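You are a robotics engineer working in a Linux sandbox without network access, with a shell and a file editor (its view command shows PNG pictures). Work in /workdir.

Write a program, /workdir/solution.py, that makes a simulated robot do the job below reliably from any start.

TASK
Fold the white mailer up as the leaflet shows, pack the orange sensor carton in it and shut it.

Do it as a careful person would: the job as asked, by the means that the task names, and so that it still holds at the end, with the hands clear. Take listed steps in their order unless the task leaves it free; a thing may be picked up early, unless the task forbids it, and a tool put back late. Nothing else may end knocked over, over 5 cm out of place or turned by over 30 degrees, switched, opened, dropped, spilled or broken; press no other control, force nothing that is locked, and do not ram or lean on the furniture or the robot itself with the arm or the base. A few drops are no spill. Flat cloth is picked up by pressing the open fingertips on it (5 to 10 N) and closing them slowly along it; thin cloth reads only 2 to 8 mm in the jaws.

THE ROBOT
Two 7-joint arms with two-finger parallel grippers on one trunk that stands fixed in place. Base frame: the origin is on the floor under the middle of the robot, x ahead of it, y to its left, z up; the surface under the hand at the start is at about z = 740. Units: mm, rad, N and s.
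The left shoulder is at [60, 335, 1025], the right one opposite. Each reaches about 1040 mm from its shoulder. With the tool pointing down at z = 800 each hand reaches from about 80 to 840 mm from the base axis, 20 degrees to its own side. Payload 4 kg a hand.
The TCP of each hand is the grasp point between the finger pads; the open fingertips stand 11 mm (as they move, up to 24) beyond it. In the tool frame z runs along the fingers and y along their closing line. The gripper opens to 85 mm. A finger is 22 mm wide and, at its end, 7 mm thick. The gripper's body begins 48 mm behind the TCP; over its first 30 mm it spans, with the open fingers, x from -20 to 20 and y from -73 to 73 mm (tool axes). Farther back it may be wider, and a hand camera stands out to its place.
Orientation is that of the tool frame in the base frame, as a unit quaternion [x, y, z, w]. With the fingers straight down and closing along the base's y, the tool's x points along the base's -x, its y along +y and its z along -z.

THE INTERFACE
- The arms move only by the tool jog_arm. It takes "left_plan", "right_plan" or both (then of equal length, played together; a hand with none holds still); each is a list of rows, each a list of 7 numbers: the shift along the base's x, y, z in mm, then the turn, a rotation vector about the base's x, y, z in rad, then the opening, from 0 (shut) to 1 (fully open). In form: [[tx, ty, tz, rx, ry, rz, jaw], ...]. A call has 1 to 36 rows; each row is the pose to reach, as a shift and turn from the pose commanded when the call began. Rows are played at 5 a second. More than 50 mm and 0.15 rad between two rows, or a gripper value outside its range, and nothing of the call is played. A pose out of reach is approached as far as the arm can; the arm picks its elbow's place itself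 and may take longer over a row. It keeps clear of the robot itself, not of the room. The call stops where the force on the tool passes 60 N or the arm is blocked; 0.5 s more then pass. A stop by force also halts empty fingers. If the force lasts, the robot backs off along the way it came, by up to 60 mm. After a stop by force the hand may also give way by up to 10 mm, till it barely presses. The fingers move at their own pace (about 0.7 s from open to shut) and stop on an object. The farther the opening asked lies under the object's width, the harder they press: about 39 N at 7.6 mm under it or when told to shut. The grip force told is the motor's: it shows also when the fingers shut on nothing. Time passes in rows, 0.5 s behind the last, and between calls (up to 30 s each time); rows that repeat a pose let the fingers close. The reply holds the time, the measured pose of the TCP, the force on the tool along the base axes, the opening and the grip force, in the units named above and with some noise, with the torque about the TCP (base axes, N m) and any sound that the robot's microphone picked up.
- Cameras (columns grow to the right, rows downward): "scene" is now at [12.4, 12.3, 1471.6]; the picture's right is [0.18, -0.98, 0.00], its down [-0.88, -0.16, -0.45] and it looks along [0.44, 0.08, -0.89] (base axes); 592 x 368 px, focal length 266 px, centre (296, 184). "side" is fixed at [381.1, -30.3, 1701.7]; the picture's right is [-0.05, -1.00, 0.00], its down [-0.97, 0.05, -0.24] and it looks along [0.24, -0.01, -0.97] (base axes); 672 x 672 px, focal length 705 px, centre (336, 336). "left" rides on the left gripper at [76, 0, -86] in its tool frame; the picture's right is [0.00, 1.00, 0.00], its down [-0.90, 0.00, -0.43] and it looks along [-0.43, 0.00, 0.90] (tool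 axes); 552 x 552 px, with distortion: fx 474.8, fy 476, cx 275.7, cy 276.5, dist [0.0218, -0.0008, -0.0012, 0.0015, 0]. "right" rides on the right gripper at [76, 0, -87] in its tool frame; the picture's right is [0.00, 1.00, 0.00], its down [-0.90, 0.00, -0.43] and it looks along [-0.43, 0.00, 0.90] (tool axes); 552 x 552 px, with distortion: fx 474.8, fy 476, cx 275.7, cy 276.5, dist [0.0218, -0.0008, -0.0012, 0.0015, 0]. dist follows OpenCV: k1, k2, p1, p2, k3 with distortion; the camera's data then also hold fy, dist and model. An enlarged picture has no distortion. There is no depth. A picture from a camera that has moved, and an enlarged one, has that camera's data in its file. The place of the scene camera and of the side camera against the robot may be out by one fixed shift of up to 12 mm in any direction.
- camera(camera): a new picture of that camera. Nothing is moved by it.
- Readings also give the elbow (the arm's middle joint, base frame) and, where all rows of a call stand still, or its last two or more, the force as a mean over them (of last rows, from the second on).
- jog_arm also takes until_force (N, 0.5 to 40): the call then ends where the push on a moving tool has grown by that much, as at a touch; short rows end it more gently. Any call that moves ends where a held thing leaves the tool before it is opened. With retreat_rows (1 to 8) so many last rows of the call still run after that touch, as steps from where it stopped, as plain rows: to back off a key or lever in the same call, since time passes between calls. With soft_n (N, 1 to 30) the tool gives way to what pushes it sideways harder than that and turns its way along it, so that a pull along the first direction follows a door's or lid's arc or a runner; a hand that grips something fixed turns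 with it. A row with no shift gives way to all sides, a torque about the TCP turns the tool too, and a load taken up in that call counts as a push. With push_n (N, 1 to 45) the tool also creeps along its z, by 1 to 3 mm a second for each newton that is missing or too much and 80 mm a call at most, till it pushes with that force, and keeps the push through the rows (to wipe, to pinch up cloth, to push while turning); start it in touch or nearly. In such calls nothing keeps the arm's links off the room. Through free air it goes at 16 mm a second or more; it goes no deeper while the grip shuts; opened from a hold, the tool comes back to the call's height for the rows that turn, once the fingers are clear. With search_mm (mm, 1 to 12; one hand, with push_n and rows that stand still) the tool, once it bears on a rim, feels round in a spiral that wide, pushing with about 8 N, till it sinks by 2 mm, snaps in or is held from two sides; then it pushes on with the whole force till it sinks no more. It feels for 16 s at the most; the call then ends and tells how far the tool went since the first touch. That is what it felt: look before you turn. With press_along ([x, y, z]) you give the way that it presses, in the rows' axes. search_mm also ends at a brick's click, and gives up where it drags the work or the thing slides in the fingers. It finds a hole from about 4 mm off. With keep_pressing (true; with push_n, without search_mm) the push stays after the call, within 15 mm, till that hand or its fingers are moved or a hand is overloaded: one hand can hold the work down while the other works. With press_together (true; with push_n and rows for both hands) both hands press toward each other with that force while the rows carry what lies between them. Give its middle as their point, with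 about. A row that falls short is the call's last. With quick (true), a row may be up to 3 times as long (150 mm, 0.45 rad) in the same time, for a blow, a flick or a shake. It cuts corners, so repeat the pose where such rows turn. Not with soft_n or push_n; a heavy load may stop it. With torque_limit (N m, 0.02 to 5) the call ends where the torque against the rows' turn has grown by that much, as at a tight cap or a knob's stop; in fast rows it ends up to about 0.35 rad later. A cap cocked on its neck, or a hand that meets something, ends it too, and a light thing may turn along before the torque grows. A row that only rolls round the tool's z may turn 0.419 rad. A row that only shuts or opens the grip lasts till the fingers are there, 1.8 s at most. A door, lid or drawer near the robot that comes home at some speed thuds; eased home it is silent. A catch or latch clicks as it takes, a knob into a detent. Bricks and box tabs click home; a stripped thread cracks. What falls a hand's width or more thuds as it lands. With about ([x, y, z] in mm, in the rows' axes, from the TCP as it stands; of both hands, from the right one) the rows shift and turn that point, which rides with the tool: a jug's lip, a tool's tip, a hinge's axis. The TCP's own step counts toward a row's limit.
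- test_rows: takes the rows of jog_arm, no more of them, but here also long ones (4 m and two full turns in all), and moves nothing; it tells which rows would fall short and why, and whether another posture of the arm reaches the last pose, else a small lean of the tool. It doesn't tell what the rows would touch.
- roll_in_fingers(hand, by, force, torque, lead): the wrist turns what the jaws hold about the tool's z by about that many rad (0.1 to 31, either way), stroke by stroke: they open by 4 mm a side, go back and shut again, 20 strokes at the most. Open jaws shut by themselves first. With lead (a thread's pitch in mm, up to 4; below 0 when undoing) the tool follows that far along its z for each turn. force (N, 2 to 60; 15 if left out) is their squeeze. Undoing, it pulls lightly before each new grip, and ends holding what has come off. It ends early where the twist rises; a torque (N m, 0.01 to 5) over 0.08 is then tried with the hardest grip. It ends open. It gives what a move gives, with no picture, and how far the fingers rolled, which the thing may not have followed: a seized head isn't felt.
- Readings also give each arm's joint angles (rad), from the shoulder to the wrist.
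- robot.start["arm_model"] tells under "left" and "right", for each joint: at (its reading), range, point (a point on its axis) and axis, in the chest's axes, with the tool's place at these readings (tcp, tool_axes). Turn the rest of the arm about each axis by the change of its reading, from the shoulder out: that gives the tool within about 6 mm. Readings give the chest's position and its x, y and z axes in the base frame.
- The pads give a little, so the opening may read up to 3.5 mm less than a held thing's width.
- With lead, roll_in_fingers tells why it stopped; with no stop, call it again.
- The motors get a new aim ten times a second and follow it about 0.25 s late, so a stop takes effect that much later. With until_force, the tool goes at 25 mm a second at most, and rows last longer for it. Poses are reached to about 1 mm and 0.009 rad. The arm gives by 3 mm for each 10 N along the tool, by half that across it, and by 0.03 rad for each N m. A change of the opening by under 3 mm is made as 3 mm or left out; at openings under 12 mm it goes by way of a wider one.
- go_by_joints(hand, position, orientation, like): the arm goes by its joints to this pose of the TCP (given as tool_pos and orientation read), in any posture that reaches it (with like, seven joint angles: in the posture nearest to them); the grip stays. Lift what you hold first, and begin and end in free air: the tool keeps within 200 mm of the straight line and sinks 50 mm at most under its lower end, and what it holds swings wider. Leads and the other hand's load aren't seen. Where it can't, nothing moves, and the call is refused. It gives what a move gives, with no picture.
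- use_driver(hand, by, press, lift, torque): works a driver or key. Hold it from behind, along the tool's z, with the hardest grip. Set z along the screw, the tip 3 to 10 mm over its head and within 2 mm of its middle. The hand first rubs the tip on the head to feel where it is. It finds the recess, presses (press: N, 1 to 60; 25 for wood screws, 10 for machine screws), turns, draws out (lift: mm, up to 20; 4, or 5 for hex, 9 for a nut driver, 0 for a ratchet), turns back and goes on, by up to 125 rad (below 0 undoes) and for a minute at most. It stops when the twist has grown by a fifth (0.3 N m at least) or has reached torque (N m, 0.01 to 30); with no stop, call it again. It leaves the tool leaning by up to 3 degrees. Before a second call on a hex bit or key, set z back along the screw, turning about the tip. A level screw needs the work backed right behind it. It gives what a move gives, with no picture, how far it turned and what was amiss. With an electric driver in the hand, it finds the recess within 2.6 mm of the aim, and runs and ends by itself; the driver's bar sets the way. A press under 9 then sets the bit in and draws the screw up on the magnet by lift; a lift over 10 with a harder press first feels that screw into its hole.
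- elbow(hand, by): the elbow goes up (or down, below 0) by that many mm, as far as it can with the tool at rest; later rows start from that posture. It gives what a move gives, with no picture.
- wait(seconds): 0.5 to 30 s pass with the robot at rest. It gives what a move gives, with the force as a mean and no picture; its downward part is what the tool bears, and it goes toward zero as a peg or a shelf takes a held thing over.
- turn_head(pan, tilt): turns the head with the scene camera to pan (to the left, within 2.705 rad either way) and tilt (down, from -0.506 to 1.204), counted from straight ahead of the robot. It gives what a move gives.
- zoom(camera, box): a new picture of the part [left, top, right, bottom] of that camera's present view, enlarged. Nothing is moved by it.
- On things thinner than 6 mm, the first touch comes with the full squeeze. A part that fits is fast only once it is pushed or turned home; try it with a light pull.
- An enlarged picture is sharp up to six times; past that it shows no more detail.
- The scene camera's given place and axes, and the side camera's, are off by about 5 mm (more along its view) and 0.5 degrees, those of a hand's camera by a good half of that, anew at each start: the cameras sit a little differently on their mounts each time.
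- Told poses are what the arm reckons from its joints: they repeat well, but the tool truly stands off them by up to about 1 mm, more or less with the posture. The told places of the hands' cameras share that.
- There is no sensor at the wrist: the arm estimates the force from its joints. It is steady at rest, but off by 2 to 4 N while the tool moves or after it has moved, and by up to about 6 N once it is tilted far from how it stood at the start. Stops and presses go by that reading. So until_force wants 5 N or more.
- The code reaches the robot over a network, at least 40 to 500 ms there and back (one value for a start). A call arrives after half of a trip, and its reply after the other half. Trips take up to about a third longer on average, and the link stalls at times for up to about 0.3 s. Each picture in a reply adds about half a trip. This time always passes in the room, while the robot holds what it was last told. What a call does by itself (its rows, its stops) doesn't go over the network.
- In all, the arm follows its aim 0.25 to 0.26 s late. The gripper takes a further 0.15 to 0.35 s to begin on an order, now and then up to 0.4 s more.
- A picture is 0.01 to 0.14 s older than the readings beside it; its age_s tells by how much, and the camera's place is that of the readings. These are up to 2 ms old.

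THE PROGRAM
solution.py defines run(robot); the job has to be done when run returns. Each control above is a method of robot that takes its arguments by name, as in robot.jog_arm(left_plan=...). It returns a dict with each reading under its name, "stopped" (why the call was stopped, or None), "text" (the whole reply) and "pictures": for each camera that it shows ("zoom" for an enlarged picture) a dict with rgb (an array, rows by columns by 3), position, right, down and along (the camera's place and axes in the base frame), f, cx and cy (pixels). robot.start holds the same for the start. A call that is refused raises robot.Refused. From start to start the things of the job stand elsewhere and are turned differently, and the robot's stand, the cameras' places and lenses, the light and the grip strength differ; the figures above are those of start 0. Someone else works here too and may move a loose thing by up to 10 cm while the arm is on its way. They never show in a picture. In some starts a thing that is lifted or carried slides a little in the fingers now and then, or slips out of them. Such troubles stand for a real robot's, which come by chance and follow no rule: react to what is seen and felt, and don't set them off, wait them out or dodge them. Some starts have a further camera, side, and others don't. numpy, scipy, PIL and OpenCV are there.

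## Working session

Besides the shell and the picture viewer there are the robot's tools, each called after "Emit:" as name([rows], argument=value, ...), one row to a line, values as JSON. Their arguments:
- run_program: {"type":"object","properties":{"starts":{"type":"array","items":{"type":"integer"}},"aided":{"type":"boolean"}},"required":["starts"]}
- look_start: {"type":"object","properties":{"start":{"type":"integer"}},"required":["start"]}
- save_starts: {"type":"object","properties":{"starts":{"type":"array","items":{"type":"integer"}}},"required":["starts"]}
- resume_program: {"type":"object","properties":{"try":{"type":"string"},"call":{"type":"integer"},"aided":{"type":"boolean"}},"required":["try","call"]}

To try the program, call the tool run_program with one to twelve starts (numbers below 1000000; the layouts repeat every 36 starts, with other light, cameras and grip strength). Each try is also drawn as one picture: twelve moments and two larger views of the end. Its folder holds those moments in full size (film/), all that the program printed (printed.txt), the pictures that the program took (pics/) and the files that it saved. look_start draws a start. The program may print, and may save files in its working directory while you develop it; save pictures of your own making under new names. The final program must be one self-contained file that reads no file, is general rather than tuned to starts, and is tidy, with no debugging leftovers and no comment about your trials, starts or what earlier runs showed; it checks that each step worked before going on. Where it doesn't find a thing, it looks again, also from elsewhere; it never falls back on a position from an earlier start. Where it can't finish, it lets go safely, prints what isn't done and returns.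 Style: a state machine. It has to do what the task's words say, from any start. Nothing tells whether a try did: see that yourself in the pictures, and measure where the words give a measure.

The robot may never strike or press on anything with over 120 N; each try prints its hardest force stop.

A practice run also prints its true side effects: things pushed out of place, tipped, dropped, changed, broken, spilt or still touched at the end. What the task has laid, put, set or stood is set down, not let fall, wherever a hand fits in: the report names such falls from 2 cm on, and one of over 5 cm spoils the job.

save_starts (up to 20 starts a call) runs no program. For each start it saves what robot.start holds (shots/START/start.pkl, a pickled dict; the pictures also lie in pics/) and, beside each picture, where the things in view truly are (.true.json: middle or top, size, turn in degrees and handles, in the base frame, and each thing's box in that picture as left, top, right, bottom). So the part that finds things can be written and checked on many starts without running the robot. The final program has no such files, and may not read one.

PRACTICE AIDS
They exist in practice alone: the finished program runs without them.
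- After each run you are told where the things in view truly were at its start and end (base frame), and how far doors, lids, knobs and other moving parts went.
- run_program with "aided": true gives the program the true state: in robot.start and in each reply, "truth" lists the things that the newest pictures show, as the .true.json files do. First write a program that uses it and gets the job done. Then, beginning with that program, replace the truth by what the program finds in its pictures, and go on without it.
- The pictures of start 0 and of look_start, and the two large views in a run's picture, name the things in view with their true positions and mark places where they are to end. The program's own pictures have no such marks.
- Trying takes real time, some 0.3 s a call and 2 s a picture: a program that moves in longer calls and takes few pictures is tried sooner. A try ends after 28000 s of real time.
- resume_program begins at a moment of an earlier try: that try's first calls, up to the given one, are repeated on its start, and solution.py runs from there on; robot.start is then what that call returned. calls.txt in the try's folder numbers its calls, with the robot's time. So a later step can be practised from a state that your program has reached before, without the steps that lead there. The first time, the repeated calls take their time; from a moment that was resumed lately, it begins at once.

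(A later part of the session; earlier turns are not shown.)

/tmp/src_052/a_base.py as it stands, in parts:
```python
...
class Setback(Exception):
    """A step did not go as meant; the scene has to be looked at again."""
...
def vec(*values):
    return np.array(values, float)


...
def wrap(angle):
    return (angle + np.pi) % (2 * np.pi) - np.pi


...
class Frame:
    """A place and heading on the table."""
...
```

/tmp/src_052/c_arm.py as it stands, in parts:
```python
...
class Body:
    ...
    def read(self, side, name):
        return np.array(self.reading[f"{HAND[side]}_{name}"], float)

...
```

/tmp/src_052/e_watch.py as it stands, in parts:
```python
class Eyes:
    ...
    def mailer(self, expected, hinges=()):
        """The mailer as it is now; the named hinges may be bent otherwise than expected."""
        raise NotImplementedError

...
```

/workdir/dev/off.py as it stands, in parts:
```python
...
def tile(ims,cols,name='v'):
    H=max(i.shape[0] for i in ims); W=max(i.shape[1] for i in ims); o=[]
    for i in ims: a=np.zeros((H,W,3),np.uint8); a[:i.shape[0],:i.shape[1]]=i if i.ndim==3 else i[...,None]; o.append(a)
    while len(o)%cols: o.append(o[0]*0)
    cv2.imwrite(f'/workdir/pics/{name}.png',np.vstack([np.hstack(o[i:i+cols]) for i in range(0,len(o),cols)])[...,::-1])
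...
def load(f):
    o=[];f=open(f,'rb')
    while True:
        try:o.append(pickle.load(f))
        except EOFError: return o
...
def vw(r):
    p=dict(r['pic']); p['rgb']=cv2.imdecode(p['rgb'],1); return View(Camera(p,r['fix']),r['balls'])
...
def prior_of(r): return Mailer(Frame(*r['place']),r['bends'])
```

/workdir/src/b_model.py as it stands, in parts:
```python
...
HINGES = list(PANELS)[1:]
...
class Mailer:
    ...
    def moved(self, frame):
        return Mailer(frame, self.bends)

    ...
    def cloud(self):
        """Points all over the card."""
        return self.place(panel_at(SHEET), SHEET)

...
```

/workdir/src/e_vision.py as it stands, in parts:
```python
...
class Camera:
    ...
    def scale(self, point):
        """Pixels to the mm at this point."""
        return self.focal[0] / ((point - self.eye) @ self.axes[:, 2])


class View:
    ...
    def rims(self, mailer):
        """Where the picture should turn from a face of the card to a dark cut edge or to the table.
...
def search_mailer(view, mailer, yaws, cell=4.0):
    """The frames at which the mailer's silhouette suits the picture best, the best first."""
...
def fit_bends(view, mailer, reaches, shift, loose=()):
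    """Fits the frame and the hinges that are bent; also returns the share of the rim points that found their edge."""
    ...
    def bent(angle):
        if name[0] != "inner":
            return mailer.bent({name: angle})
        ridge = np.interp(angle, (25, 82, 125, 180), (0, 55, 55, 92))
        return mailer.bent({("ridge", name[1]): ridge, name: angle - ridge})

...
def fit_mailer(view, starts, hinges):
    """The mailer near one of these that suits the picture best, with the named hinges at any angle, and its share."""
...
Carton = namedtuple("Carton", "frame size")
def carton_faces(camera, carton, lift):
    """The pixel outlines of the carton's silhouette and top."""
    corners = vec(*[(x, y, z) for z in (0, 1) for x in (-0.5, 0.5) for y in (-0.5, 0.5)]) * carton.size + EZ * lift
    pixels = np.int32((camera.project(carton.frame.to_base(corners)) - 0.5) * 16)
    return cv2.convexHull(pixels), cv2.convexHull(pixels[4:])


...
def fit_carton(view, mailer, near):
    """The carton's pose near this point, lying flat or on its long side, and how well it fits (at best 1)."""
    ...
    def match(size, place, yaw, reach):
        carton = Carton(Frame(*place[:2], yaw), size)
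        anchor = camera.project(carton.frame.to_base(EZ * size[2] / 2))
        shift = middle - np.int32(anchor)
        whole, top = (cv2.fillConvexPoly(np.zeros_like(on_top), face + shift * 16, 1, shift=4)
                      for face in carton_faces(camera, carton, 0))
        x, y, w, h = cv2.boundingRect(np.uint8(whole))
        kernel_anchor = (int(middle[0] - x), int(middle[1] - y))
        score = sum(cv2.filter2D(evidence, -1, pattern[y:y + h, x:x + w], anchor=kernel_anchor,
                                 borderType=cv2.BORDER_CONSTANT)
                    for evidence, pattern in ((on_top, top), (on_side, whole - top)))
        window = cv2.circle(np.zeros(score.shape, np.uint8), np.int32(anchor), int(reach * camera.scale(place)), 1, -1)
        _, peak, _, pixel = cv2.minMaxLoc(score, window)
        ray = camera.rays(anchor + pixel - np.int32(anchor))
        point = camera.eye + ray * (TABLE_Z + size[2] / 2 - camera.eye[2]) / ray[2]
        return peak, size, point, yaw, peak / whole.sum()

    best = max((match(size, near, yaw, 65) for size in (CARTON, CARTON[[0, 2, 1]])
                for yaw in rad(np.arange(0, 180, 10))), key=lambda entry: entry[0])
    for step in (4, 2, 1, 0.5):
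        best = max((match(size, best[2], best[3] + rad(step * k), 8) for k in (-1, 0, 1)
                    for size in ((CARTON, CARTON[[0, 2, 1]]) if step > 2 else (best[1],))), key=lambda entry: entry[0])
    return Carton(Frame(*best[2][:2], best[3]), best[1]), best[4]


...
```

```bash
cd /workdir; cat dev/tail.py dev/dry2.py dev/off.py dev/ev1.py t2.py lg.sh
```

```text
# ================= development tail (not part of the final program)
import pickle, time as _time
np.set_printoptions(precision=1, suppress=True, linewidth=170)
NAMES = {"front wall": "front", "back wall": "back", "lid": "lid", "tuck flap": "tuck"}
for _s, _w in HAND.items():
    NAMES |= {f"{_w} {a}": (b, _s) for a, b in (("front ear", "front ear"), ("back ear", "back ear"), ("outer wall", "outer"), ("wall top", "ridge"), ("inner wall", "inner"), ("lid wing", "wing"))}
def short(n): return n[:2] if isinstance(n, str) else "LR"[n[1] > 0] + "".join(w[0] for w in n[0].split())
def show(m, names=None):
    return "@%.0f,%.0f,%.1f " % (*m.frame.place[:2], deg(wrap(m.frame.yaw))) + " ".join(f"{short(n)}={v:.0f}" for n, v in m.bends.items() if (abs(v) > 1.5 if names is None else n in names))
class Dev:
    T = {}; log = None; job = None; fresh = []; state = ""; calls = 0; truth_looks = True
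def note(*a): print(*a, file=Dev.log, flush=True)
def true_mailer():
    m = Dev.T["white mailer"]; bends = {NAMES[n]: t["now"] for n, t in Dev.T.items() if n in NAMES}
    rough = Mailer(Frame(*m["centre"][:2], rad(m["yaw"])), bends)
    return rough
def take(reply):
    t = reply.get("truth")
    if t:
        t = t.get("things", []) if isinstance(t, dict) else t
        Dev.fresh = [x["name"].replace("white mailer ", "") for x in t]
        for x in t: Dev.T[x["name"].replace("white mailer ", "")] = x
_call = Body.call
def call(self, control, **kw):
    r = _call(self, control, **kw); take(r); Dev.calls += 1
    if control in ("jog_arm", "wait", "go_by_joints"):
        F = lambda s: HAND[s][0].upper() + "(%.0f %.0f %.0f|%.1f)" % (*self.read(s, "ft_force"), self.width(s))
        moved = [s for s in SIDES if HAND[s] + "_plan" in kw]
        j = Dev.job; tip = ""
        if j and j.mailer:
            for s in moved:
                p = self.pose(s); tip += " %s%s m%.2f/J%d" % (HAND[s][0], np.round(j.mailer.frame.from_base(p.at + p.axes[:, 2] * tip_length(p.jaw))).astype(int), self.arms[s].margin(self.joints(s)), 1 + np.minimum(self.joints(s) - self.arms[s].limits[:, 0], self.arms[s].limits[:, 1] - self.joints(s)).argmin())
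        extra = [l for l in r["text"].split("\n") if l and not l.startswith(("stops so", "clock", "left_", "right_", "chest", "head", "left joints", "right joints"))]
        note(f"  {Dev.calls} {r['clock']:.0f}", F(LEFT), F(RIGHT), tip, (show(true_mailer()) + " t%.0f" % Dev.T["white mailer"]["tilt"]) if Dev.T else "", [e[:110] for e in extra] or "")
    return r
Body.call = call
def record(kind, view, **more):
    p = dict(view.camera.picture); p["rgb"] = cv2.imencode(".png", p["rgb"])[1]
    b = Dev.job.body
    with open("looks.pkl", "ab") as f:
        pickle.dump(dict(kind=kind, pic=p, fix=Dev.job.eyes.fix, balls=np.r_[b.balls(LEFT), b.balls(RIGHT)], q={s: b.joints(s) for s in SIDES}, T=dict(Dev.T), fresh=Dev.fresh, state=Dev.state, call=Dev.calls, **more), f)
_view = Eyes.view
def view(self, points, border=0):
    Dev.view = v = _view(self, points, border); Dev.views.append(v); return v
Dev.views = []
Eyes.view = view
_mailer, _carton = Eyes.mailer, Eyes.carton
def mailer(self, expected, hinges=()):
    Dev.views = []; t0 = _time.process_time(); prior = dict(place=expected.frame.place, bends=dict(expected.bends), hinges=list(hinges))
    try:
        if Dev.truth_looks:
            self.view(expected.cloud(), 40); return true_mailer()
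        m = _mailer(self, expected, hinges)
        if Dev.T:
            t = true_mailer(); bad = {short(n): round(m[n] - t[n]) for n in PANELS if abs(m[n] - t[n]) > 4}
            note("  look err %.1f,%.1f,%.1f" % (*t.frame.from_base(m.frame.origin)[:2], deg(wrap(m.frame.yaw - t.frame.yaw))), bad, "cpu %.1f" % (_time.process_time() - t0))
        else: note("  look", show(m), "cpu %.1f" % (_time.process_time() - t0))
        return m
    finally:
        for v in Dev.views: record("mailer", v, **prior)
def carton(self, m, last):
    Dev.views = []
    try:
        try: c = _carton(self, m, last)
        except Setback:
            if not Dev.truth_looks: raise
            note("  CARTON NOT SEEN"); t = Dev.T["orange sensor carton"]; c = Carton(Frame(*t["centre"][:2], rad(t["yaw"])), CARTON)
        t = Dev.T.get("orange sensor carton", {}); note("  carton", c.frame.place[:2], round(deg(c.frame.yaw)), c.size[1], t.get("centre"), t.get("yaw"))
        return c
    finally:
        if Dev.state[:4] in ("SURV", "PARK", "PACK") or len(Dev.views) > 1 or Dev.last_state[:4] in ("PACK", "PARK"):
            for v in Dev.views: record("carton", v, place=m.frame.place, bends=dict(m.bends), last=last and last.frame.place)
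Eyes.mailer, Eyes.carton = mailer, carton
Dev.last_state = ""
_init, _enter = Job.__init__, Job.enter
def init(self, robot):
    Dev.log = open("log.txt", "w"); Dev.job = self; take(robot.start); _init(self, robot)
    if robot.start["clock"] > 0: resume(self)
def resume(job):
    R = RESUME; Dev.calls = R["call"]; eyes = job.eyes; eyes.fix = np.array(R["fix"])
    eyes.wide = Camera(job.body.call("camera", camera="scene")["pictures"]["scene"]); v = eyes.view(eyes.TABLE)
    job.mailer = Mailer(Frame(*R["place"]), R["bends"]); job.carton = Carton(Frame(*R["carton"]), CARTON); job.packed = R["packed"]
    job.planner = Planner(job.body.arms, Table(v, job.mailer, job.carton)); job.stations = [Frame(*p) for p in R["stations"]]
    job.first_flap = R["flap"]; job.from_busy = job.planner.busy_area(Mailer(job.stations[0]), job.first_flap, *job.stations); job.hands_out = False
def enter(self, state, part):
    main = state not in (State.WITHDRAW, State.INSPECT)
    if main:
        Dev.state = Dev.last_state = state.name + "".join(f" {p}" for p in part)
        if self.stations: note("RESUME", dict(call=Dev.calls, fix=self.eyes.fix.round(5).tolist(), place=self.mailer.frame.place.round(4).tolist(), bends={n: round(float(v), 1) for n, v in self.mailer.bends.items() if v}, carton=self.carton.frame.place.round(3).tolist(), packed=bool(self.packed), stations=[f.place.round(4).tolist() for f in self.stations], flap=self.first_flap))
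        if STOP and Dev.state.startswith(STOP): raise SystemExit
    else: Dev.state = state.name
    note(f"== {Dev.calls} {self.body.reading['clock']:.0f}", Dev.state)
    try: _enter(self, state, part)
    except Setback as e: note("SETBACK", e); raise
    if state is State.SURVEY: note("stations", [f.place for f in self.stations], self.first_flap, self.eyes.fix * ([1] * 3 + [1000] * 3))
    if state is State.INSPECT: note("-> ", Dev.last_state, show(self.mailer), "packed" * bool(self.packed))
Job.__init__, Job.enter = init, enter
_run = run
def run(robot):
    try: _run(robot)
    except SystemExit: pass
    print("t=%.0f" % Dev.job.body.reading["clock"], Dev.last_state, {k[0].name + str(k[1]): v for k, v in Dev.job.tries.items() if v > 1}, show(true_mailer()) if Dev.T else "")
STOP = RESUME = None
exec(open('/workdir/dev/off.py').read())
import sys,functools
from scipy.spatial import cKDTree
A=vec; tip_len=tip_length
src=open('/workdir/dev/coll.py').read(); exec(src[src.index('def boxpts'):src.index('def handpts')])
def handpts(p): return {k:v[::2]@p.axes.T+p.at for k,v in hand(round(p.jaw)).items()}
DENSE=vec(*[(x,y,1.5) for x in np.arange(-207,207,3) for y in np.arange(-107,255,3)]); DENSE=DENSE[panel_at(DENSE)>=0]; DP=panel_at(DENSE); PN=list(PANELS)
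class Fake:
    class Refused(Exception): pass
    def __init__(s,st):
        s.arms=mkarms(st['arm_model']); s.t=0; s.seen={}; s.free=False; s.job=None; s.last=None
        s.S={k:[Pose(np.array(st[HAND[k]+'_tool_pos']),Rotation.from_quat(st[HAND[k]+'_orientation']).as_matrix(),85),np.array(st[HAND[k]+'_joint angles'])] for k in SIDES}
        s.start=dict(st,**s.reply())
    def reply(s):
        r=dict(clock=s.t,stopped=None,text='')
        for k,(p,q) in s.S.items():
            h=HAND[k]; r.update({h+'_tool_pos':p.at,h+'_orientation':Rotation.from_matrix(p.axes).as_quat(),h+'_gripper_width':p.jaw,h+'_ft_force':np.zeros(3),h+'_joint angles':q})
        return r
    def note(s,k,v): s.seen[k]=min(s.seen.get(k,1e9),v)
    def jog_arm(s,left_plan=None,right_plan=None,**kw):
        W={k:p for k,p in((LEFT,left_plan),(RIGHT,right_plan)) if p}; S0={k:s.S[k][0] for k in W}; m=s.job.mailer
        if m is not s.last: s.last=m; s.tree=cKDTree(m.place(DP,DENSE))
        for i in range(len(next(iter(W.values())))):
            s.t+=0.2
            for k in W:
                r=W[k][i]; p=Pose(S0[k].at+r[:3],rot(r[3:6])@S0[k].axes,r[6]*FULL_OPENING); h=HAND[k][0]
                assert np.linalg.norm(p.at-s.S[k][0].at)<50 and np.linalg.norm(rotvec(p.axes@s.S[k][0].axes.T))<0.15
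                q=s.arms[k].follow(p,s.S[k][1])
                if q is None: s.note(h+'-NOIK'+'t'*s.free,0); q=s.arms[k].reach(p,s.S[k][1]); q=s.S[k][1] if q is None else q
                g=np.minimum(q-s.arms[k].limits[:,0],s.arms[k].limits[:,1]-q)
                if g.min()<0.08: s.note(h+'-J%d'%(g.argmin()+1),g.min())
                s.S[k]=[p,q]
                if FINE:
                  for n,P in handpts(p).items():
                    if not s.free and n in('pad','backing'): continue
                    d,j=s.tree.query(P,distance_upper_bound=7); a=d.argmin()
                    if d[a]<7: s.note(f"{h}{'T'*s.free}-{n}/{PN[DP[j[a]]]}",d[a]-1.5)
                    if P[:,2].min()<TABLE_Z+4: s.note(f'{h}-{n}/table',P[:,2].min()-TABLE_Z)
                g=s.job.planner.table.room(hand_balls(p))
                if g<5: s.note(h+'-leaflet',g)
            g=ball_gap(*[s.arms[k].balls(s.S[k][1],s.S[k][0]) for k in SIDES])
            if g<0:
                a,b=[np.concatenate(list(handpts(s.S[k][0]).values()))[::2] for k in SIDES]; d=cKDTree(a).query(b,distance_upper_bound=30)[0].min()
                s.note('balls',g)
                if d<15: s.note('HANDS'+'t'*s.free,d)
        s.t+=0.8; return s.reply()
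    def wait(s,seconds): s.t+=seconds+0.3; return s.reply()
Eyes.mailer=lambda self,m,h=():m
Eyes.carton=lambda self,m,c:c
Job.check_grip=lambda *a:None
_travel=Body.travel
def travel(self,*a):
    self.robot.free=True
    try: _travel(self,*a)
    finally: self.robot.free=False
Body.travel=travel
maps=pickle.load(open('/workdir/data/maps.pkl','rb')); FINE=sys.argv[1]=='fine'
for s in map(int,sys.argv[2:]):
    st=pickle.load(open(f'/workdir/shots/{s}/start.pkl','rb')); mp,cp,td=maps[s]; t=Table.__new__(Table); t.__dict__.update(td)
    r=Fake(st); j=r.job=Job(r); j.mailer=Mailer(Frame(*mp)); j.carton=Carton(Frame(*cp),CARTON); P=j.planner=Planner(j.body.arms,t)
    j.withdraw(); side,poses=P.viewpoints(j.mailer)
    for p in poses: j.travel(side,p)
    j.withdraw(); print(f'--- {s}',r.seen); r.seen={}
    a=P.wall_station(); j.stations=a,P.side_station(a); j.first_flap=P.first_flap(j.mailer,a); j.from_busy=P.busy_area(j.mailer,j.first_flap,*j.stations); t0=time.time()
    while pend:=list(j.pending()):
        state,part=pend[0]; j.tries[state,part]+=1
        if j.tries[state,part]>3: print('GIVE UP',state,part); break
        try: j.enter(state,part)
        except Setback as e: print('  SETBACK',state.name,part,e)
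        if state not in(State.WITHDRAW,State.INSPECT): name=state.name+str(part)
        if state is State.INSPECT:
            if FINE or r.seen: print(f'{r.t:.0f}',name,' '.join(f'{k}:{v:.1f}' for k,v in r.seen.items()).replace("'",'').replace(', ',''),flush=True)
            r.seen={}
    print('end',round(r.t),'cpu',round(time.time()-t0))
import pickle,glob,os,time
for f in sorted(glob.glob('/workdir/src/[a-h]_*.py')): exec(compile(open(f).read(),f,'exec'))
np.set_printoptions(precision=2,suppress=True,linewidth=170)
def mkarms(model): return {s:Arm(model[HAND[s]],vec(0,0,1024.9),np.eye(3)) for s in SIDES}
def shot_balls(arms,sh,only=None):
    return np.concatenate([arms[s].balls(np.array(sh['q'][HAND[s]]),Pose(*sh['pose'][HAND[s]],sh['w'][HAND[s]])) for s in SIDES])
def draw(view,mailer,k=1):
    im=view.camera.picture['rgb'].copy(); im[view.clear==0]=im[view.clear==0]*vec(1,.6,.6)
    im=cv2.resize(im,None,fx=k,fy=k,interpolation=cv2.INTER_CUBIC)
    n,flat,px,nm=view.rims(mailer)
    if len(n):
        o,d=view.drops(px,nm,2)
        for p,oo,dd in zip(px,o,d): cv2.circle(im,np.int32((p*k-.5)*16),int(16*max(1,k*.6)),(0,255,0) if dd>.12 and abs(oo)<1.3 else (255,0,0),-1,cv2.LINE_AA,4)
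    return im
def tile(ims,cols,name='v'):
    H=max(i.shape[0] for i in ims); W=max(i.shape[1] for i in ims); o=[]
    for i in ims: a=np.zeros((H,W,3),np.uint8); a[:i.shape[0],:i.shape[1]]=i if i.ndim==3 else i[...,None]; o.append(a)
    while len(o)%cols: o.append(o[0]*0)
    cv2.imwrite(f'/workdir/pics/{name}.png',np.vstack([np.hstack(o[i:i+cols]) for i in range(0,len(o),cols)])[...,::-1])
import json
def truth(s):
    T=json.load(open(glob.glob(f'/workdir/shots/{s}/pics/*scene.true.json')[0])); T=T if isinstance(T,list) else T['things']; return {t['name']:t for t in T}
def start_view(s,crop=False):
    st=pickle.load(open(f'/workdir/shots/{s}/start.pkl','rb')); arms=mkarms(st['arm_model'])
    balls=np.concatenate([arms[k].balls(np.array(st[HAND[k]+'_joint angles']),Pose(np.array(st[HAND[k]+'_tool_pos']),Rotation.from_quat(st[HAND[k]+'_orientation']).as_matrix(),85)) for k in SIDES])
    p=dict(st['pictures']['scene'])
    if crop:
        px=Camera(p).project(np.array([[150,0,740],[1050,0,740],[520,560,740],[520,-560,740.]])); l,t=np.maximum(px.min(0),0).astype(int); r,b=px.max(0).astype(int)
        p['rgb']=cv2.resize(p['rgb'][t:b,l:r],None,fx=1.7,fy=1.7,interpolation=cv2.INTER_CUBIC); p['f']*=1.7; p['cx']=(p['cx']-l)*1.7; p['cy']=(p['cy']-t)*1.7
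    return st,View(Camera(p),balls)
def mapim(view,t,things=(),k=1):
    g=table_grid(t.LOW,t.HIGH,t.CELL); im=np.stack([view.on_table(view.rgb[...,i].copy(),g) for i in range(3)],-1).clip(0,255).astype(np.uint8)
    im[np.abs(t.inside)<5]=(0,255,0); im[t.from_things==0]=(255,0,255); im[t.from_tall==0]=(160,0,0)
    for polys,col in things:
        for f in polys: cv2.polylines(im,[np.int32(((f[:,:2]-t.LOW)/t.CELL)[:,::-1]*16)],True,col,1,cv2.LINE_AA,4)
    return np.ascontiguousarray(im[250:25:-1,310:40:-1])
def load(f):
    o=[];f=open(f,'rb')
    while True:
        try:o.append(pickle.load(f))
        except EOFError: return o
NAMES = {"front wall": "front", "back wall": "back", "lid": "lid", "tuck flap": "tuck"}
for _s, _w in HAND.items():
    NAMES |= {f"{_w} {a}": (b, _s) for a, b in (("front ear", "front ear"), ("back ear", "back ear"), ("outer wall", "outer"), ("wall top", "ridge"), ("inner wall", "inner"), ("lid wing", "wing"))}
def short(n): return n[:2] if isinstance(n, str) else "LR"[n[1] > 0] + "".join(w[0] for w in n[0].split())
def vw(r):
    p=dict(r['pic']); p['rgb']=cv2.imdecode(p['rgb'],1); return View(Camera(p,r['fix']),r['balls'])
def true_of(r):
    m=r['T']['white mailer']; return Mailer(Frame(*m['centre'][:2],rad(m['yaw'])),{NAMES[n]:t['now'] for n,t in r['T'].items() if n in NAMES})
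def prior_of(r): return Mailer(Frame(*r['place']),r['bends'])
exec(open('/workdir/dev/off.py').read())
import sys
for f in sys.argv[2:]:
    E=[];G=[];sh=[];gs=[];t0=time.time();n=0;before=None
    for r in load(f'/workdir/data/looks_{f}.pkl'):
        if r['kind']!='mailer': continue
        v=vw(r); t=true_of(r); p=prior_of(r); fresh=[NAMES[n] for n in r['fresh'] if n in NAMES]; ins=r['state']=='INSPECT'
        H=[h for h in r['hinges'] if not(isinstance(h,tuple) and h[0]=='ridge')]
        if p['outer',1]>80 and p['outer',-1]>80: H=[h for h in H if h!='back']
        old=before or t
        if ins: before=t
        if sys.argv[1]=='g' and ins or sys.argv[1]=='i' and not ins: continue
        try:
            if ins:
                st=lambda p:[p]+[p.bent({h:old[h] for h in r['hinges']})]*bool(H)
                m,s=fit_mailer(v,st(p),H)
                if s<0.75:
                    _,fr=search_mailer(v,p,p.frame.yaw+rad(np.arange(-15,16,3))); m2,s2=fit_mailer(v,st(p.moved(fr)),H); print('   search',r['call'],round(s,2),round(s2,2))
                    if s2>s: m,s=m2,s2
            else: m,s=fit_bends(v,p,(10,6,4,3,2),6)
        except Setback as e: print('  ',f,r['call'],r['state'],e); continue
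        e=np.r_[t.frame.from_base(m.frame.origin)[:2],deg(wrap(m.frame.yaw-t.frame.yaw))]; n+=1
        bad={short(k):(round(m[k]),round(t[k])) for k in fresh if abs(m[k]-t[k])>5}
        (E if ins else G).append(e); (sh if ins else gs).append(s)
        if bad and ins or np.abs(e).max()>3.2 or s<0.7: print('  ',f,r['call'],r['state'],e,round(s,2),len(v.rims(m)[0]),bad)
    for nm,a,b in(('insp',E,sh),('glance',G,gs)):
        if a: print(f,nm,len(a),'median',np.median(a,0),'std',np.std(a,0),'share',round(min(b),2),round(np.median(b),2),'cpu %.1f'%((time.time()-t0)/n))
exec(open('dev/off.py').read())
import sys
ims=[]
for a in sys.argv[1:]:
    f,c=a.split(':'); r=[r for r in load(f'data/looks_{f}.pkl') if r['kind']=='mailer' and r['call']==int(c)][0]
    v=vw(r); t=true_of(r); m,sh=fit_bends(v,t,(5,3,2,2)); print(a,round(sh,2),v.wood_colour); ims.append(draw(v,m))
tile(ims,2)
#!/bin/bash
# lg.sh run 'STATE' nth : the log of that state without unchanged angles
python3 - "$@" <<'P'
import sys,re,glob
f=glob.glob(f'/workdir/runs/{sys.argv[1]}*/log.txt')[0]; L=open(f).read().split('\n'); n=int(sys.argv[3]) if len(sys.argv)>3 else 1
idx=[i for i,l in enumerate(L) if l.startswith('==') and l.split(' ',3)[3].startswith(sys.argv[2])]; i=idx[n-1]; last={}
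for l in L[i:]:
    if l.startswith('RESUME') or l.startswith('  carton'): continue
    if '@' in l and l.startswith('  '):
        a,b=l.split('@',1); b,_,c=b.partition(' ['); toks=b.split(); cur=dict(t.split('=') for t in toks if '=' in t); cur['@']=toks[0]; cur['t']=[t for t in toks if re.fullmatch(r't\d+',t)][-1:] and toks[-1]
        ch=[f'{k}={cur.get(k,0)}' for k in dict.fromkeys([*cur,*last]) if cur.get(k,0)!=last.get(k,0)]; last=cur
        l=re.sub(r'\[ +','[',re.sub(r' +',' ',a))+' '.join(ch)+(' ['+c[:90] if c else '')
        l=re.sub(r' m(0\.[2-9]|[1-9]\.)\d+/J\d','',l)
    print(l[:190])
    if l.startswith('->'): break
P
```

```bash
cd /workdir; python3 - <<'P'
import re
def sub(f,a,b,n=1):
    s=open(f).read(); assert s.count(a)>=1,(f,a); assert n!=1 or s.count(a)==1,(f,a,s.count(a)); open(f,'w').write(s.replace(a,b))
W='src/e_watch.py'; V='src/e_vision.py'; J='src/h_job.py'
sub(W,'''    def mailer(self, expected, hinges=()):
        """The mailer as it is now; the named hinges may be bent otherwise than expected."""
        raise NotImplementedError
''','''    def mailer(self, expected, other):
        """The mailer as it is now, wherever it was put; other holds the angles that its hinges may have instead."""
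        shapes = [expected] + [expected.bent(other)] * bool(other)
        hinges = [name for name in other if name[0] != "ridge"]

        def fit(frame, names):
            view = self.view(np.concatenate([shape.moved(frame).cloud() for shape in shapes]), 40)
            return fit_mailer(view, [shape.moved(frame) for shape in shapes], names)

        def attempts():
            yield expected.frame, hinges
            view, yaws = self.view(self.TABLE), expected.frame.yaw + rad(np.arange(-60, 61, 3))
            frame = max((search_mailer(view, shape, yaws) for shape in shapes), key=lambda entry: entry[0])[1]
            yield frame, hinges
            yield frame, [name for name in HINGES if name[0] != "ridge"]

        best = (None, 0)
        for number, attempt in enumerate(attempts()):
            with suppress(Setback):
                found, share = fit(*attempt)
                best = (found, share) if share > best[1] + 0.03 else best
            if best[1] > (0.72, 0.66, 0.6)[number]:
                return best[0]
        raise Setback("the mailer is not to be made out")

    def glance(self, expected, hinges):
        """The mailer's exact place while a hand is at it; the named hinges may have given a little."""
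        view = self.view(expected.cloud(), 40)
        if len(view.rims(expected)[0]) < 40:
            return expected
        found, share = fit_bends(view, expected, (10, 6, 4, 3, 2), 6, hinges)
        if share < 0.55:
            raise Setback("the mailer is no longer where it was")
        return found
''')
sub(V,'''        return peak, size, point, yaw, peak / whole.sum()
''','''        region = np.s_[max(pixel[1] - kernel_anchor[1], 0):pixel[1] - kernel_anchor[1] + h,
                       max(pixel[0] - kernel_anchor[0], 0):pixel[0] - kernel_anchor[0] + w]
        return peak, size, point, yaw
''')
sub(V,'''        region = np.s_[max(pixel[1] - kernel_anchor[1], 0):pixel[1] - kernel_anchor[1] + h,
                       max(pixel[0] - kernel_anchor[0], 0):pixel[0] - kernel_anchor[0] + w]
''','')
sub(V,'''    return Carton(Frame(*best[2][:2], best[3]), best[1]), best[4]
''','''    carton = Carton(Frame(*best[2][:2], best[3]), best[1])
    whole, top = (cv2.fillConvexPoly(np.zeros_like(on_top), face, 1, shift=4) for face in carton_faces(camera, carton, 0))
    evidence = on_top * top + on_side * (whole - top)
    return carton, evidence.sum() / (np.abs(evidence).sum() + 0.1 * whole.sum())
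''')
P
cat > t6.py <<'P'
exec(open('dev/off.py').read())
import sys
ims=[]
for f in sys.argv[1:]:
    for r in load(f'data/looks_{f}.pkl'):
        if r['kind']!='carton': continue
        v=vw(r); t=r['T']['orange sensor carton']; c=np.array(t['centre'])
        if v.camera.scale(c)<0.9: continue
        m=prior_of(r); near=np.r_[r['last'][:2],740] if r['last'] is not None else np.r_[c[:2]+8,740]
        k,q=fit_carton(v,m,near); e=k.frame.origin[:2]-c[:2]
        whole=cv2.fillConvexPoly(np.zeros_like(v.clear),carton_faces(v.camera,k,0)[0],1,shift=4)
        print(f,r['call'],r['state'],e,round(deg(wrap(2*(k.frame.yaw-rad(t['yaw'])))/2),1),k.size[1],round(q,2),'vis %.2f'%((whole*v.clear).sum()/whole.sum()))
        if q<0.7 or np.abs(e).max()>3:
            im=v.camera.picture['rgb'].copy(); im[v.clear==0]=im[v.clear==0]*vec(1,.6,.6)
            for fc in carton_faces(v.camera,k,0): cv2.polylines(im,[fc],True,(0,255,0),1,cv2.LINE_AA,4)
            ims.append(cv2.resize(im,(300,300)))
if ims: tile(ims[:15],5)
P
OMP_NUM_THREADS=1 python3 t6.py 052_0 052_19 052_33 052_4 052_20 052_25
```

```text
052_0 8 SURVEY [5.73 9.71] -1.0 42.0 0.79 vis 1.00
052_0 18 SURVEY [-0.62  0.94] 0.0 42.0 0.78 vis 1.00
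052_0 23 PARK [-0.6   0.95] -0.5 42.0 0.77 vis 0.91
052_0 33 INSPECT [-0.16  0.99] 0.0 42.0 0.78 vis 1.00
052_0 345 PACK [0.04 1.44] 0.5 42.0 0.77 vis 0.92
052_0 362 INSPECT [ 2.73 -0.24] 1.0 42.0 0.5 vis 1.00
052_0 362 INSPECT [ 2.81 -0.27] 0.5 42.0 0.51 vis 1.00
052_19 8 SURVEY [-3.64  1.45] 0.0 42.0 0.79 vis 1.00
052_19 18 SURVEY [-0.61  0.73] 1.0 42.0 0.77 vis 1.00
052_19 23 PARK [-0.66  0.53] 1.0 42.0 0.75 vis 0.80
052_19 33 INSPECT [-0.24  1.27] -0.5 42.0 0.75 vis 1.00
052_19 336 PACK [0.03 1.32] 0.5 42.0 0.77 vis 0.93
052_19 353 INSPECT [2.14 0.97] -0.5 42.0 0.5 vis 1.00
052_19 353 INSPECT [2.14 0.97] -0.5 42.0 0.49 vis 1.00
052_33 8 SURVEY [3.54 8.8 ] 0.5 42.0 0.83 vis 1.00
052_33 18 SURVEY [-1.37  2.2 ] 0.5 42.0 0.82 vis 1.00
052_33 23 PARK [-1.41  2.17] 0.5 42.0 0.82 vis 0.96
052_33 34 INSPECT [-1.71  2.09] 1.0 42.0 0.81 vis 1.00
052_33 382 PACK [-50.7   26.88] -11.5 42.0 0.0 vis 0.00
052_33 387 INSPECT [-2.27  2.07] 1.0 42.0 0.81 vis 1.00
052_33 396 PACK [58.61 15.51] -14.5 42.0 0.0 vis 0.00
052_33 412 INSPECT [1.88 0.93] -2.0 42.0 0.4 vis 1.00
052_33 412 INSPECT [2.61 0.92] -0.5 42.0 0.38 vis 1.00
052_4 8 SURVEY [5.53 5.7 ] 0.5 42.0 0.83 vis 1.00
052_4 18 SURVEY [2.18 0.7 ] 0.5 42.0 0.8 vis 1.00
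052_4 319 PACK [2.54 0.56] 0.5 42.0 0.81 vis 0.98
052_4 337 INSPECT [2.64 0.65] 1.0 42.0 0.47 vis 1.00
052_4 337 INSPECT [3.36 0.62] 1.0 42.0 0.45 vis 1.00
052_20 8 SURVEY [-3.52 11.02] 0.5 42.0 0.78 vis 1.00
052_20 18 SURVEY [-3.1  -0.08] 0.0 42.0 0.79 vis 1.00
052_20 23 PARK [-2.38  0.39] 0.0 42.0 0.8 vis 0.90
052_20 33 INSPECT [-2.8   0.62] 1.0 42.0 0.78 vis 1.00
052_20 356 PACK [-2.91  0.47] 1.0 42.0 0.78 vis 0.99
052_20 373 INSPECT [ 0.37 -0.94] 1.0 42.0 0.5 vis 1.00
052_20 373 INSPECT [ 0.37 -0.94] -0.0 42.0 0.51 vis 1.00
052_25 8 SURVEY [7.26 1.76] 0.5 42.0 0.78 vis 1.00
052_25 18 SURVEY [-0.22  1.82] 0.5 42.0 0.76 vis 1.00
052_25 23 PARK [-0.25  2.07] 1.0 42.0 0.74 vis 0.86
052_25 33 INSPECT [0.5  1.54] 0.0 42.0 0.75 vis 1.00
052_25 370 PACK [0.26 1.61] -0.5 42.0 0.75 vis 0.96
052_25 388 INSPECT [2.81 1.47] -1.0 42.0 0.46 vis 1.00
052_25 388 INSPECT [2.85 1.48] -1.0 42.0 0.45 vis 1.00
```

View /workdir/pics/v.png

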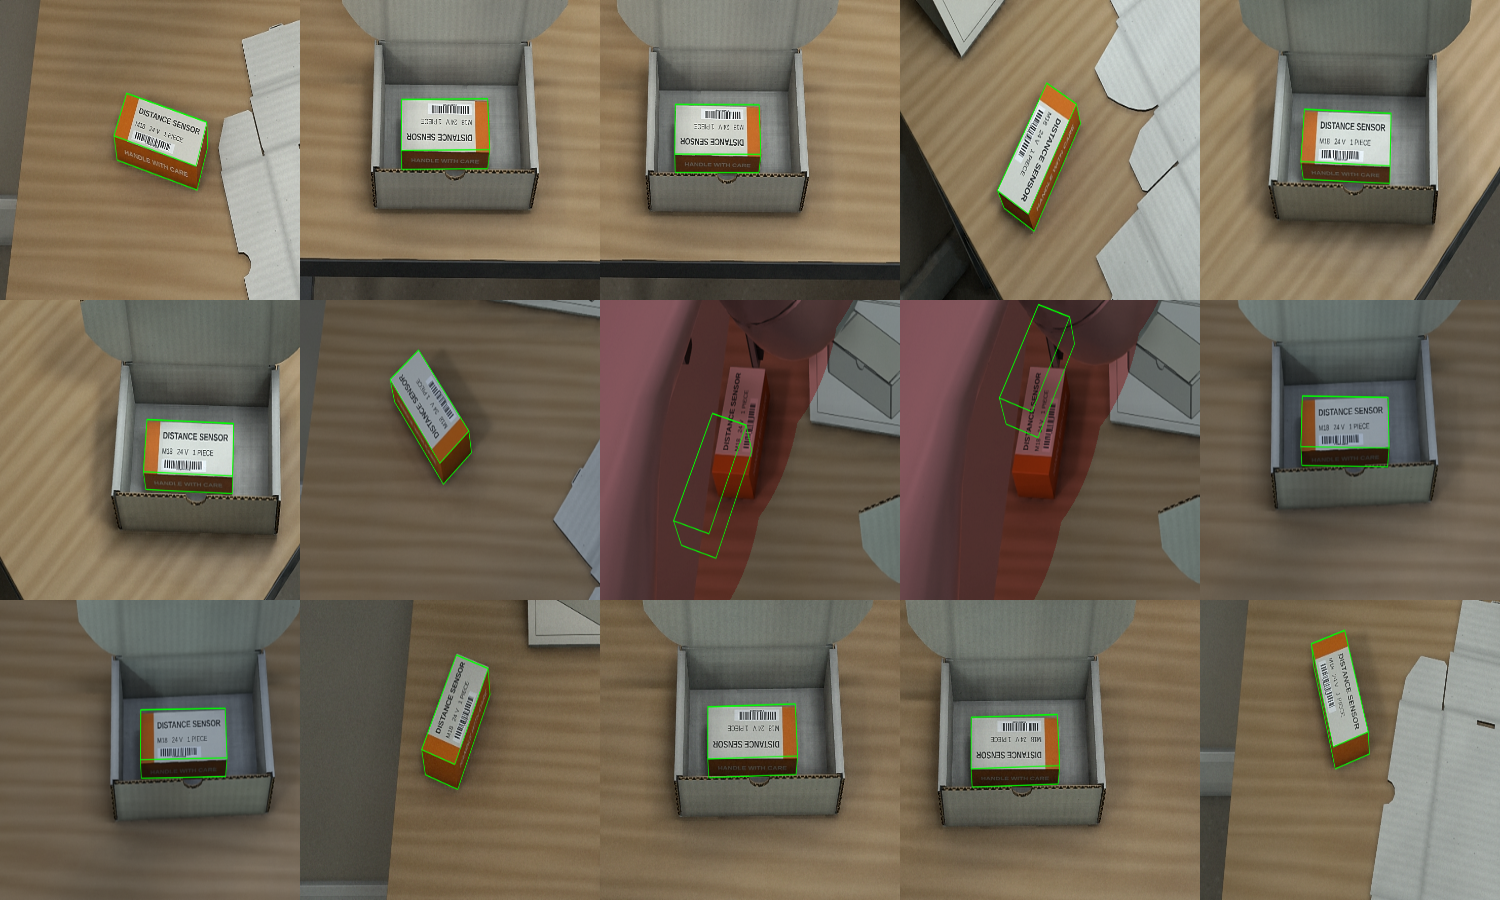

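```bash
cd /workdir; cat > dev/ed.py <<'P'
def sub(f,a,b,n=1):
    f={'A':'src/a_base.py','B':'src/b_model.py','C':'src/c_arm.py','V':'src/e_vision.py','W':'src/e_watch.py','S':'src/f_stance.py','G':'src/g_plan.py','J':'src/h_job.py','T':'dev/tail.py'}.get(f,f); f='/workdir/'+f
    s=open(f).read(); assert s.count(a)>=1,(f,a); assert n!=1 or s.count(a)==1,(f,a,s.count(a)); open(f,'w').write(s.replace(a,b))
P
python3 - <<'P'
exec(open('dev/ed.py').read())
sub('V','''    evidence = on_top * top + on_side * (whole - top)
    return carton, evidence.sum() / (np.abs(evidence).sum() + 0.1 * whole.sum())
''','''    on_sides = (orange * (whole - top)).sum() / ((view.clear * (whole - top)).sum() + 0.03 * whole.sum())
    on_label = (np.maximum(orange, white) * top).sum() / ((view.clear * top).sum() + 0.03 * whole.sum())
    return carton, on_sides * on_label
''')
P
sed -i 's/if q<0.7 or/if q<0.5 or/' t6.py; OMP_NUM_THREADS=1 python3 t6.py 052_0 052_19 052_33 052_4 052_20 052_25 | awk '{print $3,$(NF-2)}' | sort | tr '\n' ';'
```

```text
INSPECT 0.5;INSPECT 0.52;INSPECT 0.55;INSPECT 0.56;INSPECT 0.56;INSPECT 0.56;INSPECT 0.57;INSPECT 0.59;INSPECT 0.6;INSPECT 0.6;INSPECT 0.6;INSPECT 0.6;INSPECT 0.71;INSPECT 0.72;INSPECT 0.73;INSPECT 0.74;INSPECT 0.75;INSPECT 0.76;PACK 0.0;PACK 0.0;PACK 0.71;PACK 0.73;PACK 0.74;PACK 0.74;PACK 0.77;PARK 0.69;PARK 0.69;PARK 0.7;PARK 0.73;PARK 0.77;SURVEY 0.68;SURVEY 0.69;SURVEY 0.7;SURVEY 0.71;SURVEY 0.71;SURVEY 0.72;SURVEY 0.73;SURVEY 0.74;SURVEY 0.76;SURVEY 0.76;SURVEY 0.77;SURVEY 0.78;
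```

```bash
cd /workdir; grep -c SETBACK data/log_052_*.txt; grep -h SETBACK data/log_052_*.txt | sort | uniq -c; ls runs | tail -12; ./lg.sh 052_start25 "STEER 0" 1 | head -30
```

```text
data/log_052_0.txt:5
data/log_052_19.txt:5
data/log_052_20.txt:6
data/log_052_25.txt:8
data/log_052_33.txt:7
data/log_052_4.txt:6
      1 SETBACK the carton is no longer where it was
      6 SETBACK the fingers don't have the flap
     30 SETBACK the fingers don't have the lid
050_start33
050_start4
051_start0
051_start14
051_start25
051_start33
052_start0
052_start19
052_start20
052_start25
052_start33
052_start4
== 53 112 STEER 0
 54 118 L(-1 1 1|29.9) R(1 -2 -0|58.0) r[28 -80 83] fr=38 @=638,-162,-60.0 t=t0
 56 121 L(-1 1 1|29.9) R(1 -2 -0|58.0) r[28 -81 14] 
 57 122 L(-0 1 1|29.9) R(1 -1 -0|32.0) r[28 -80 14] 
 58 124 L(-1 2 1|29.9) R(0 0 -0|25.9) r[27 -75 16] fr=39 @=643,-159,-60.0
 59 126 L(-1 2 1|29.9) R(-2 -1 3|20.2) r[27 -68 21] fr=42 @=651,-154,-60.0
 60 127 L(-0 1 1|29.9) R(-4 -2 9|15.1) r[28 -60 27] fr=51 @=655,-152,-60.0
 61 129 L(-0 1 1|29.9) R(2 0 16|7.2) r[28 -46 33] fr=76 @=652,-154,-60.0
 62 130 L(-0 1 1|29.9) R(2 0 16|7.2) r[28 -46 33] 
SETBACK the fingers don't have the flap
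== 62 130 WITHDRAW
 63 134 L(-1 1 1|29.9) R(0 -0 1|32.0) r[27 -55 119] fr=41 @=661,-149,-60.0
 64 138 L(-2 0 1|29.9) R(0 -0 0|29.2) l[-596 92 277] r[97 -307 277] 
== 64 138 INSPECT
->  STEER 0 @661,-149,-60.0 fr=41 
```

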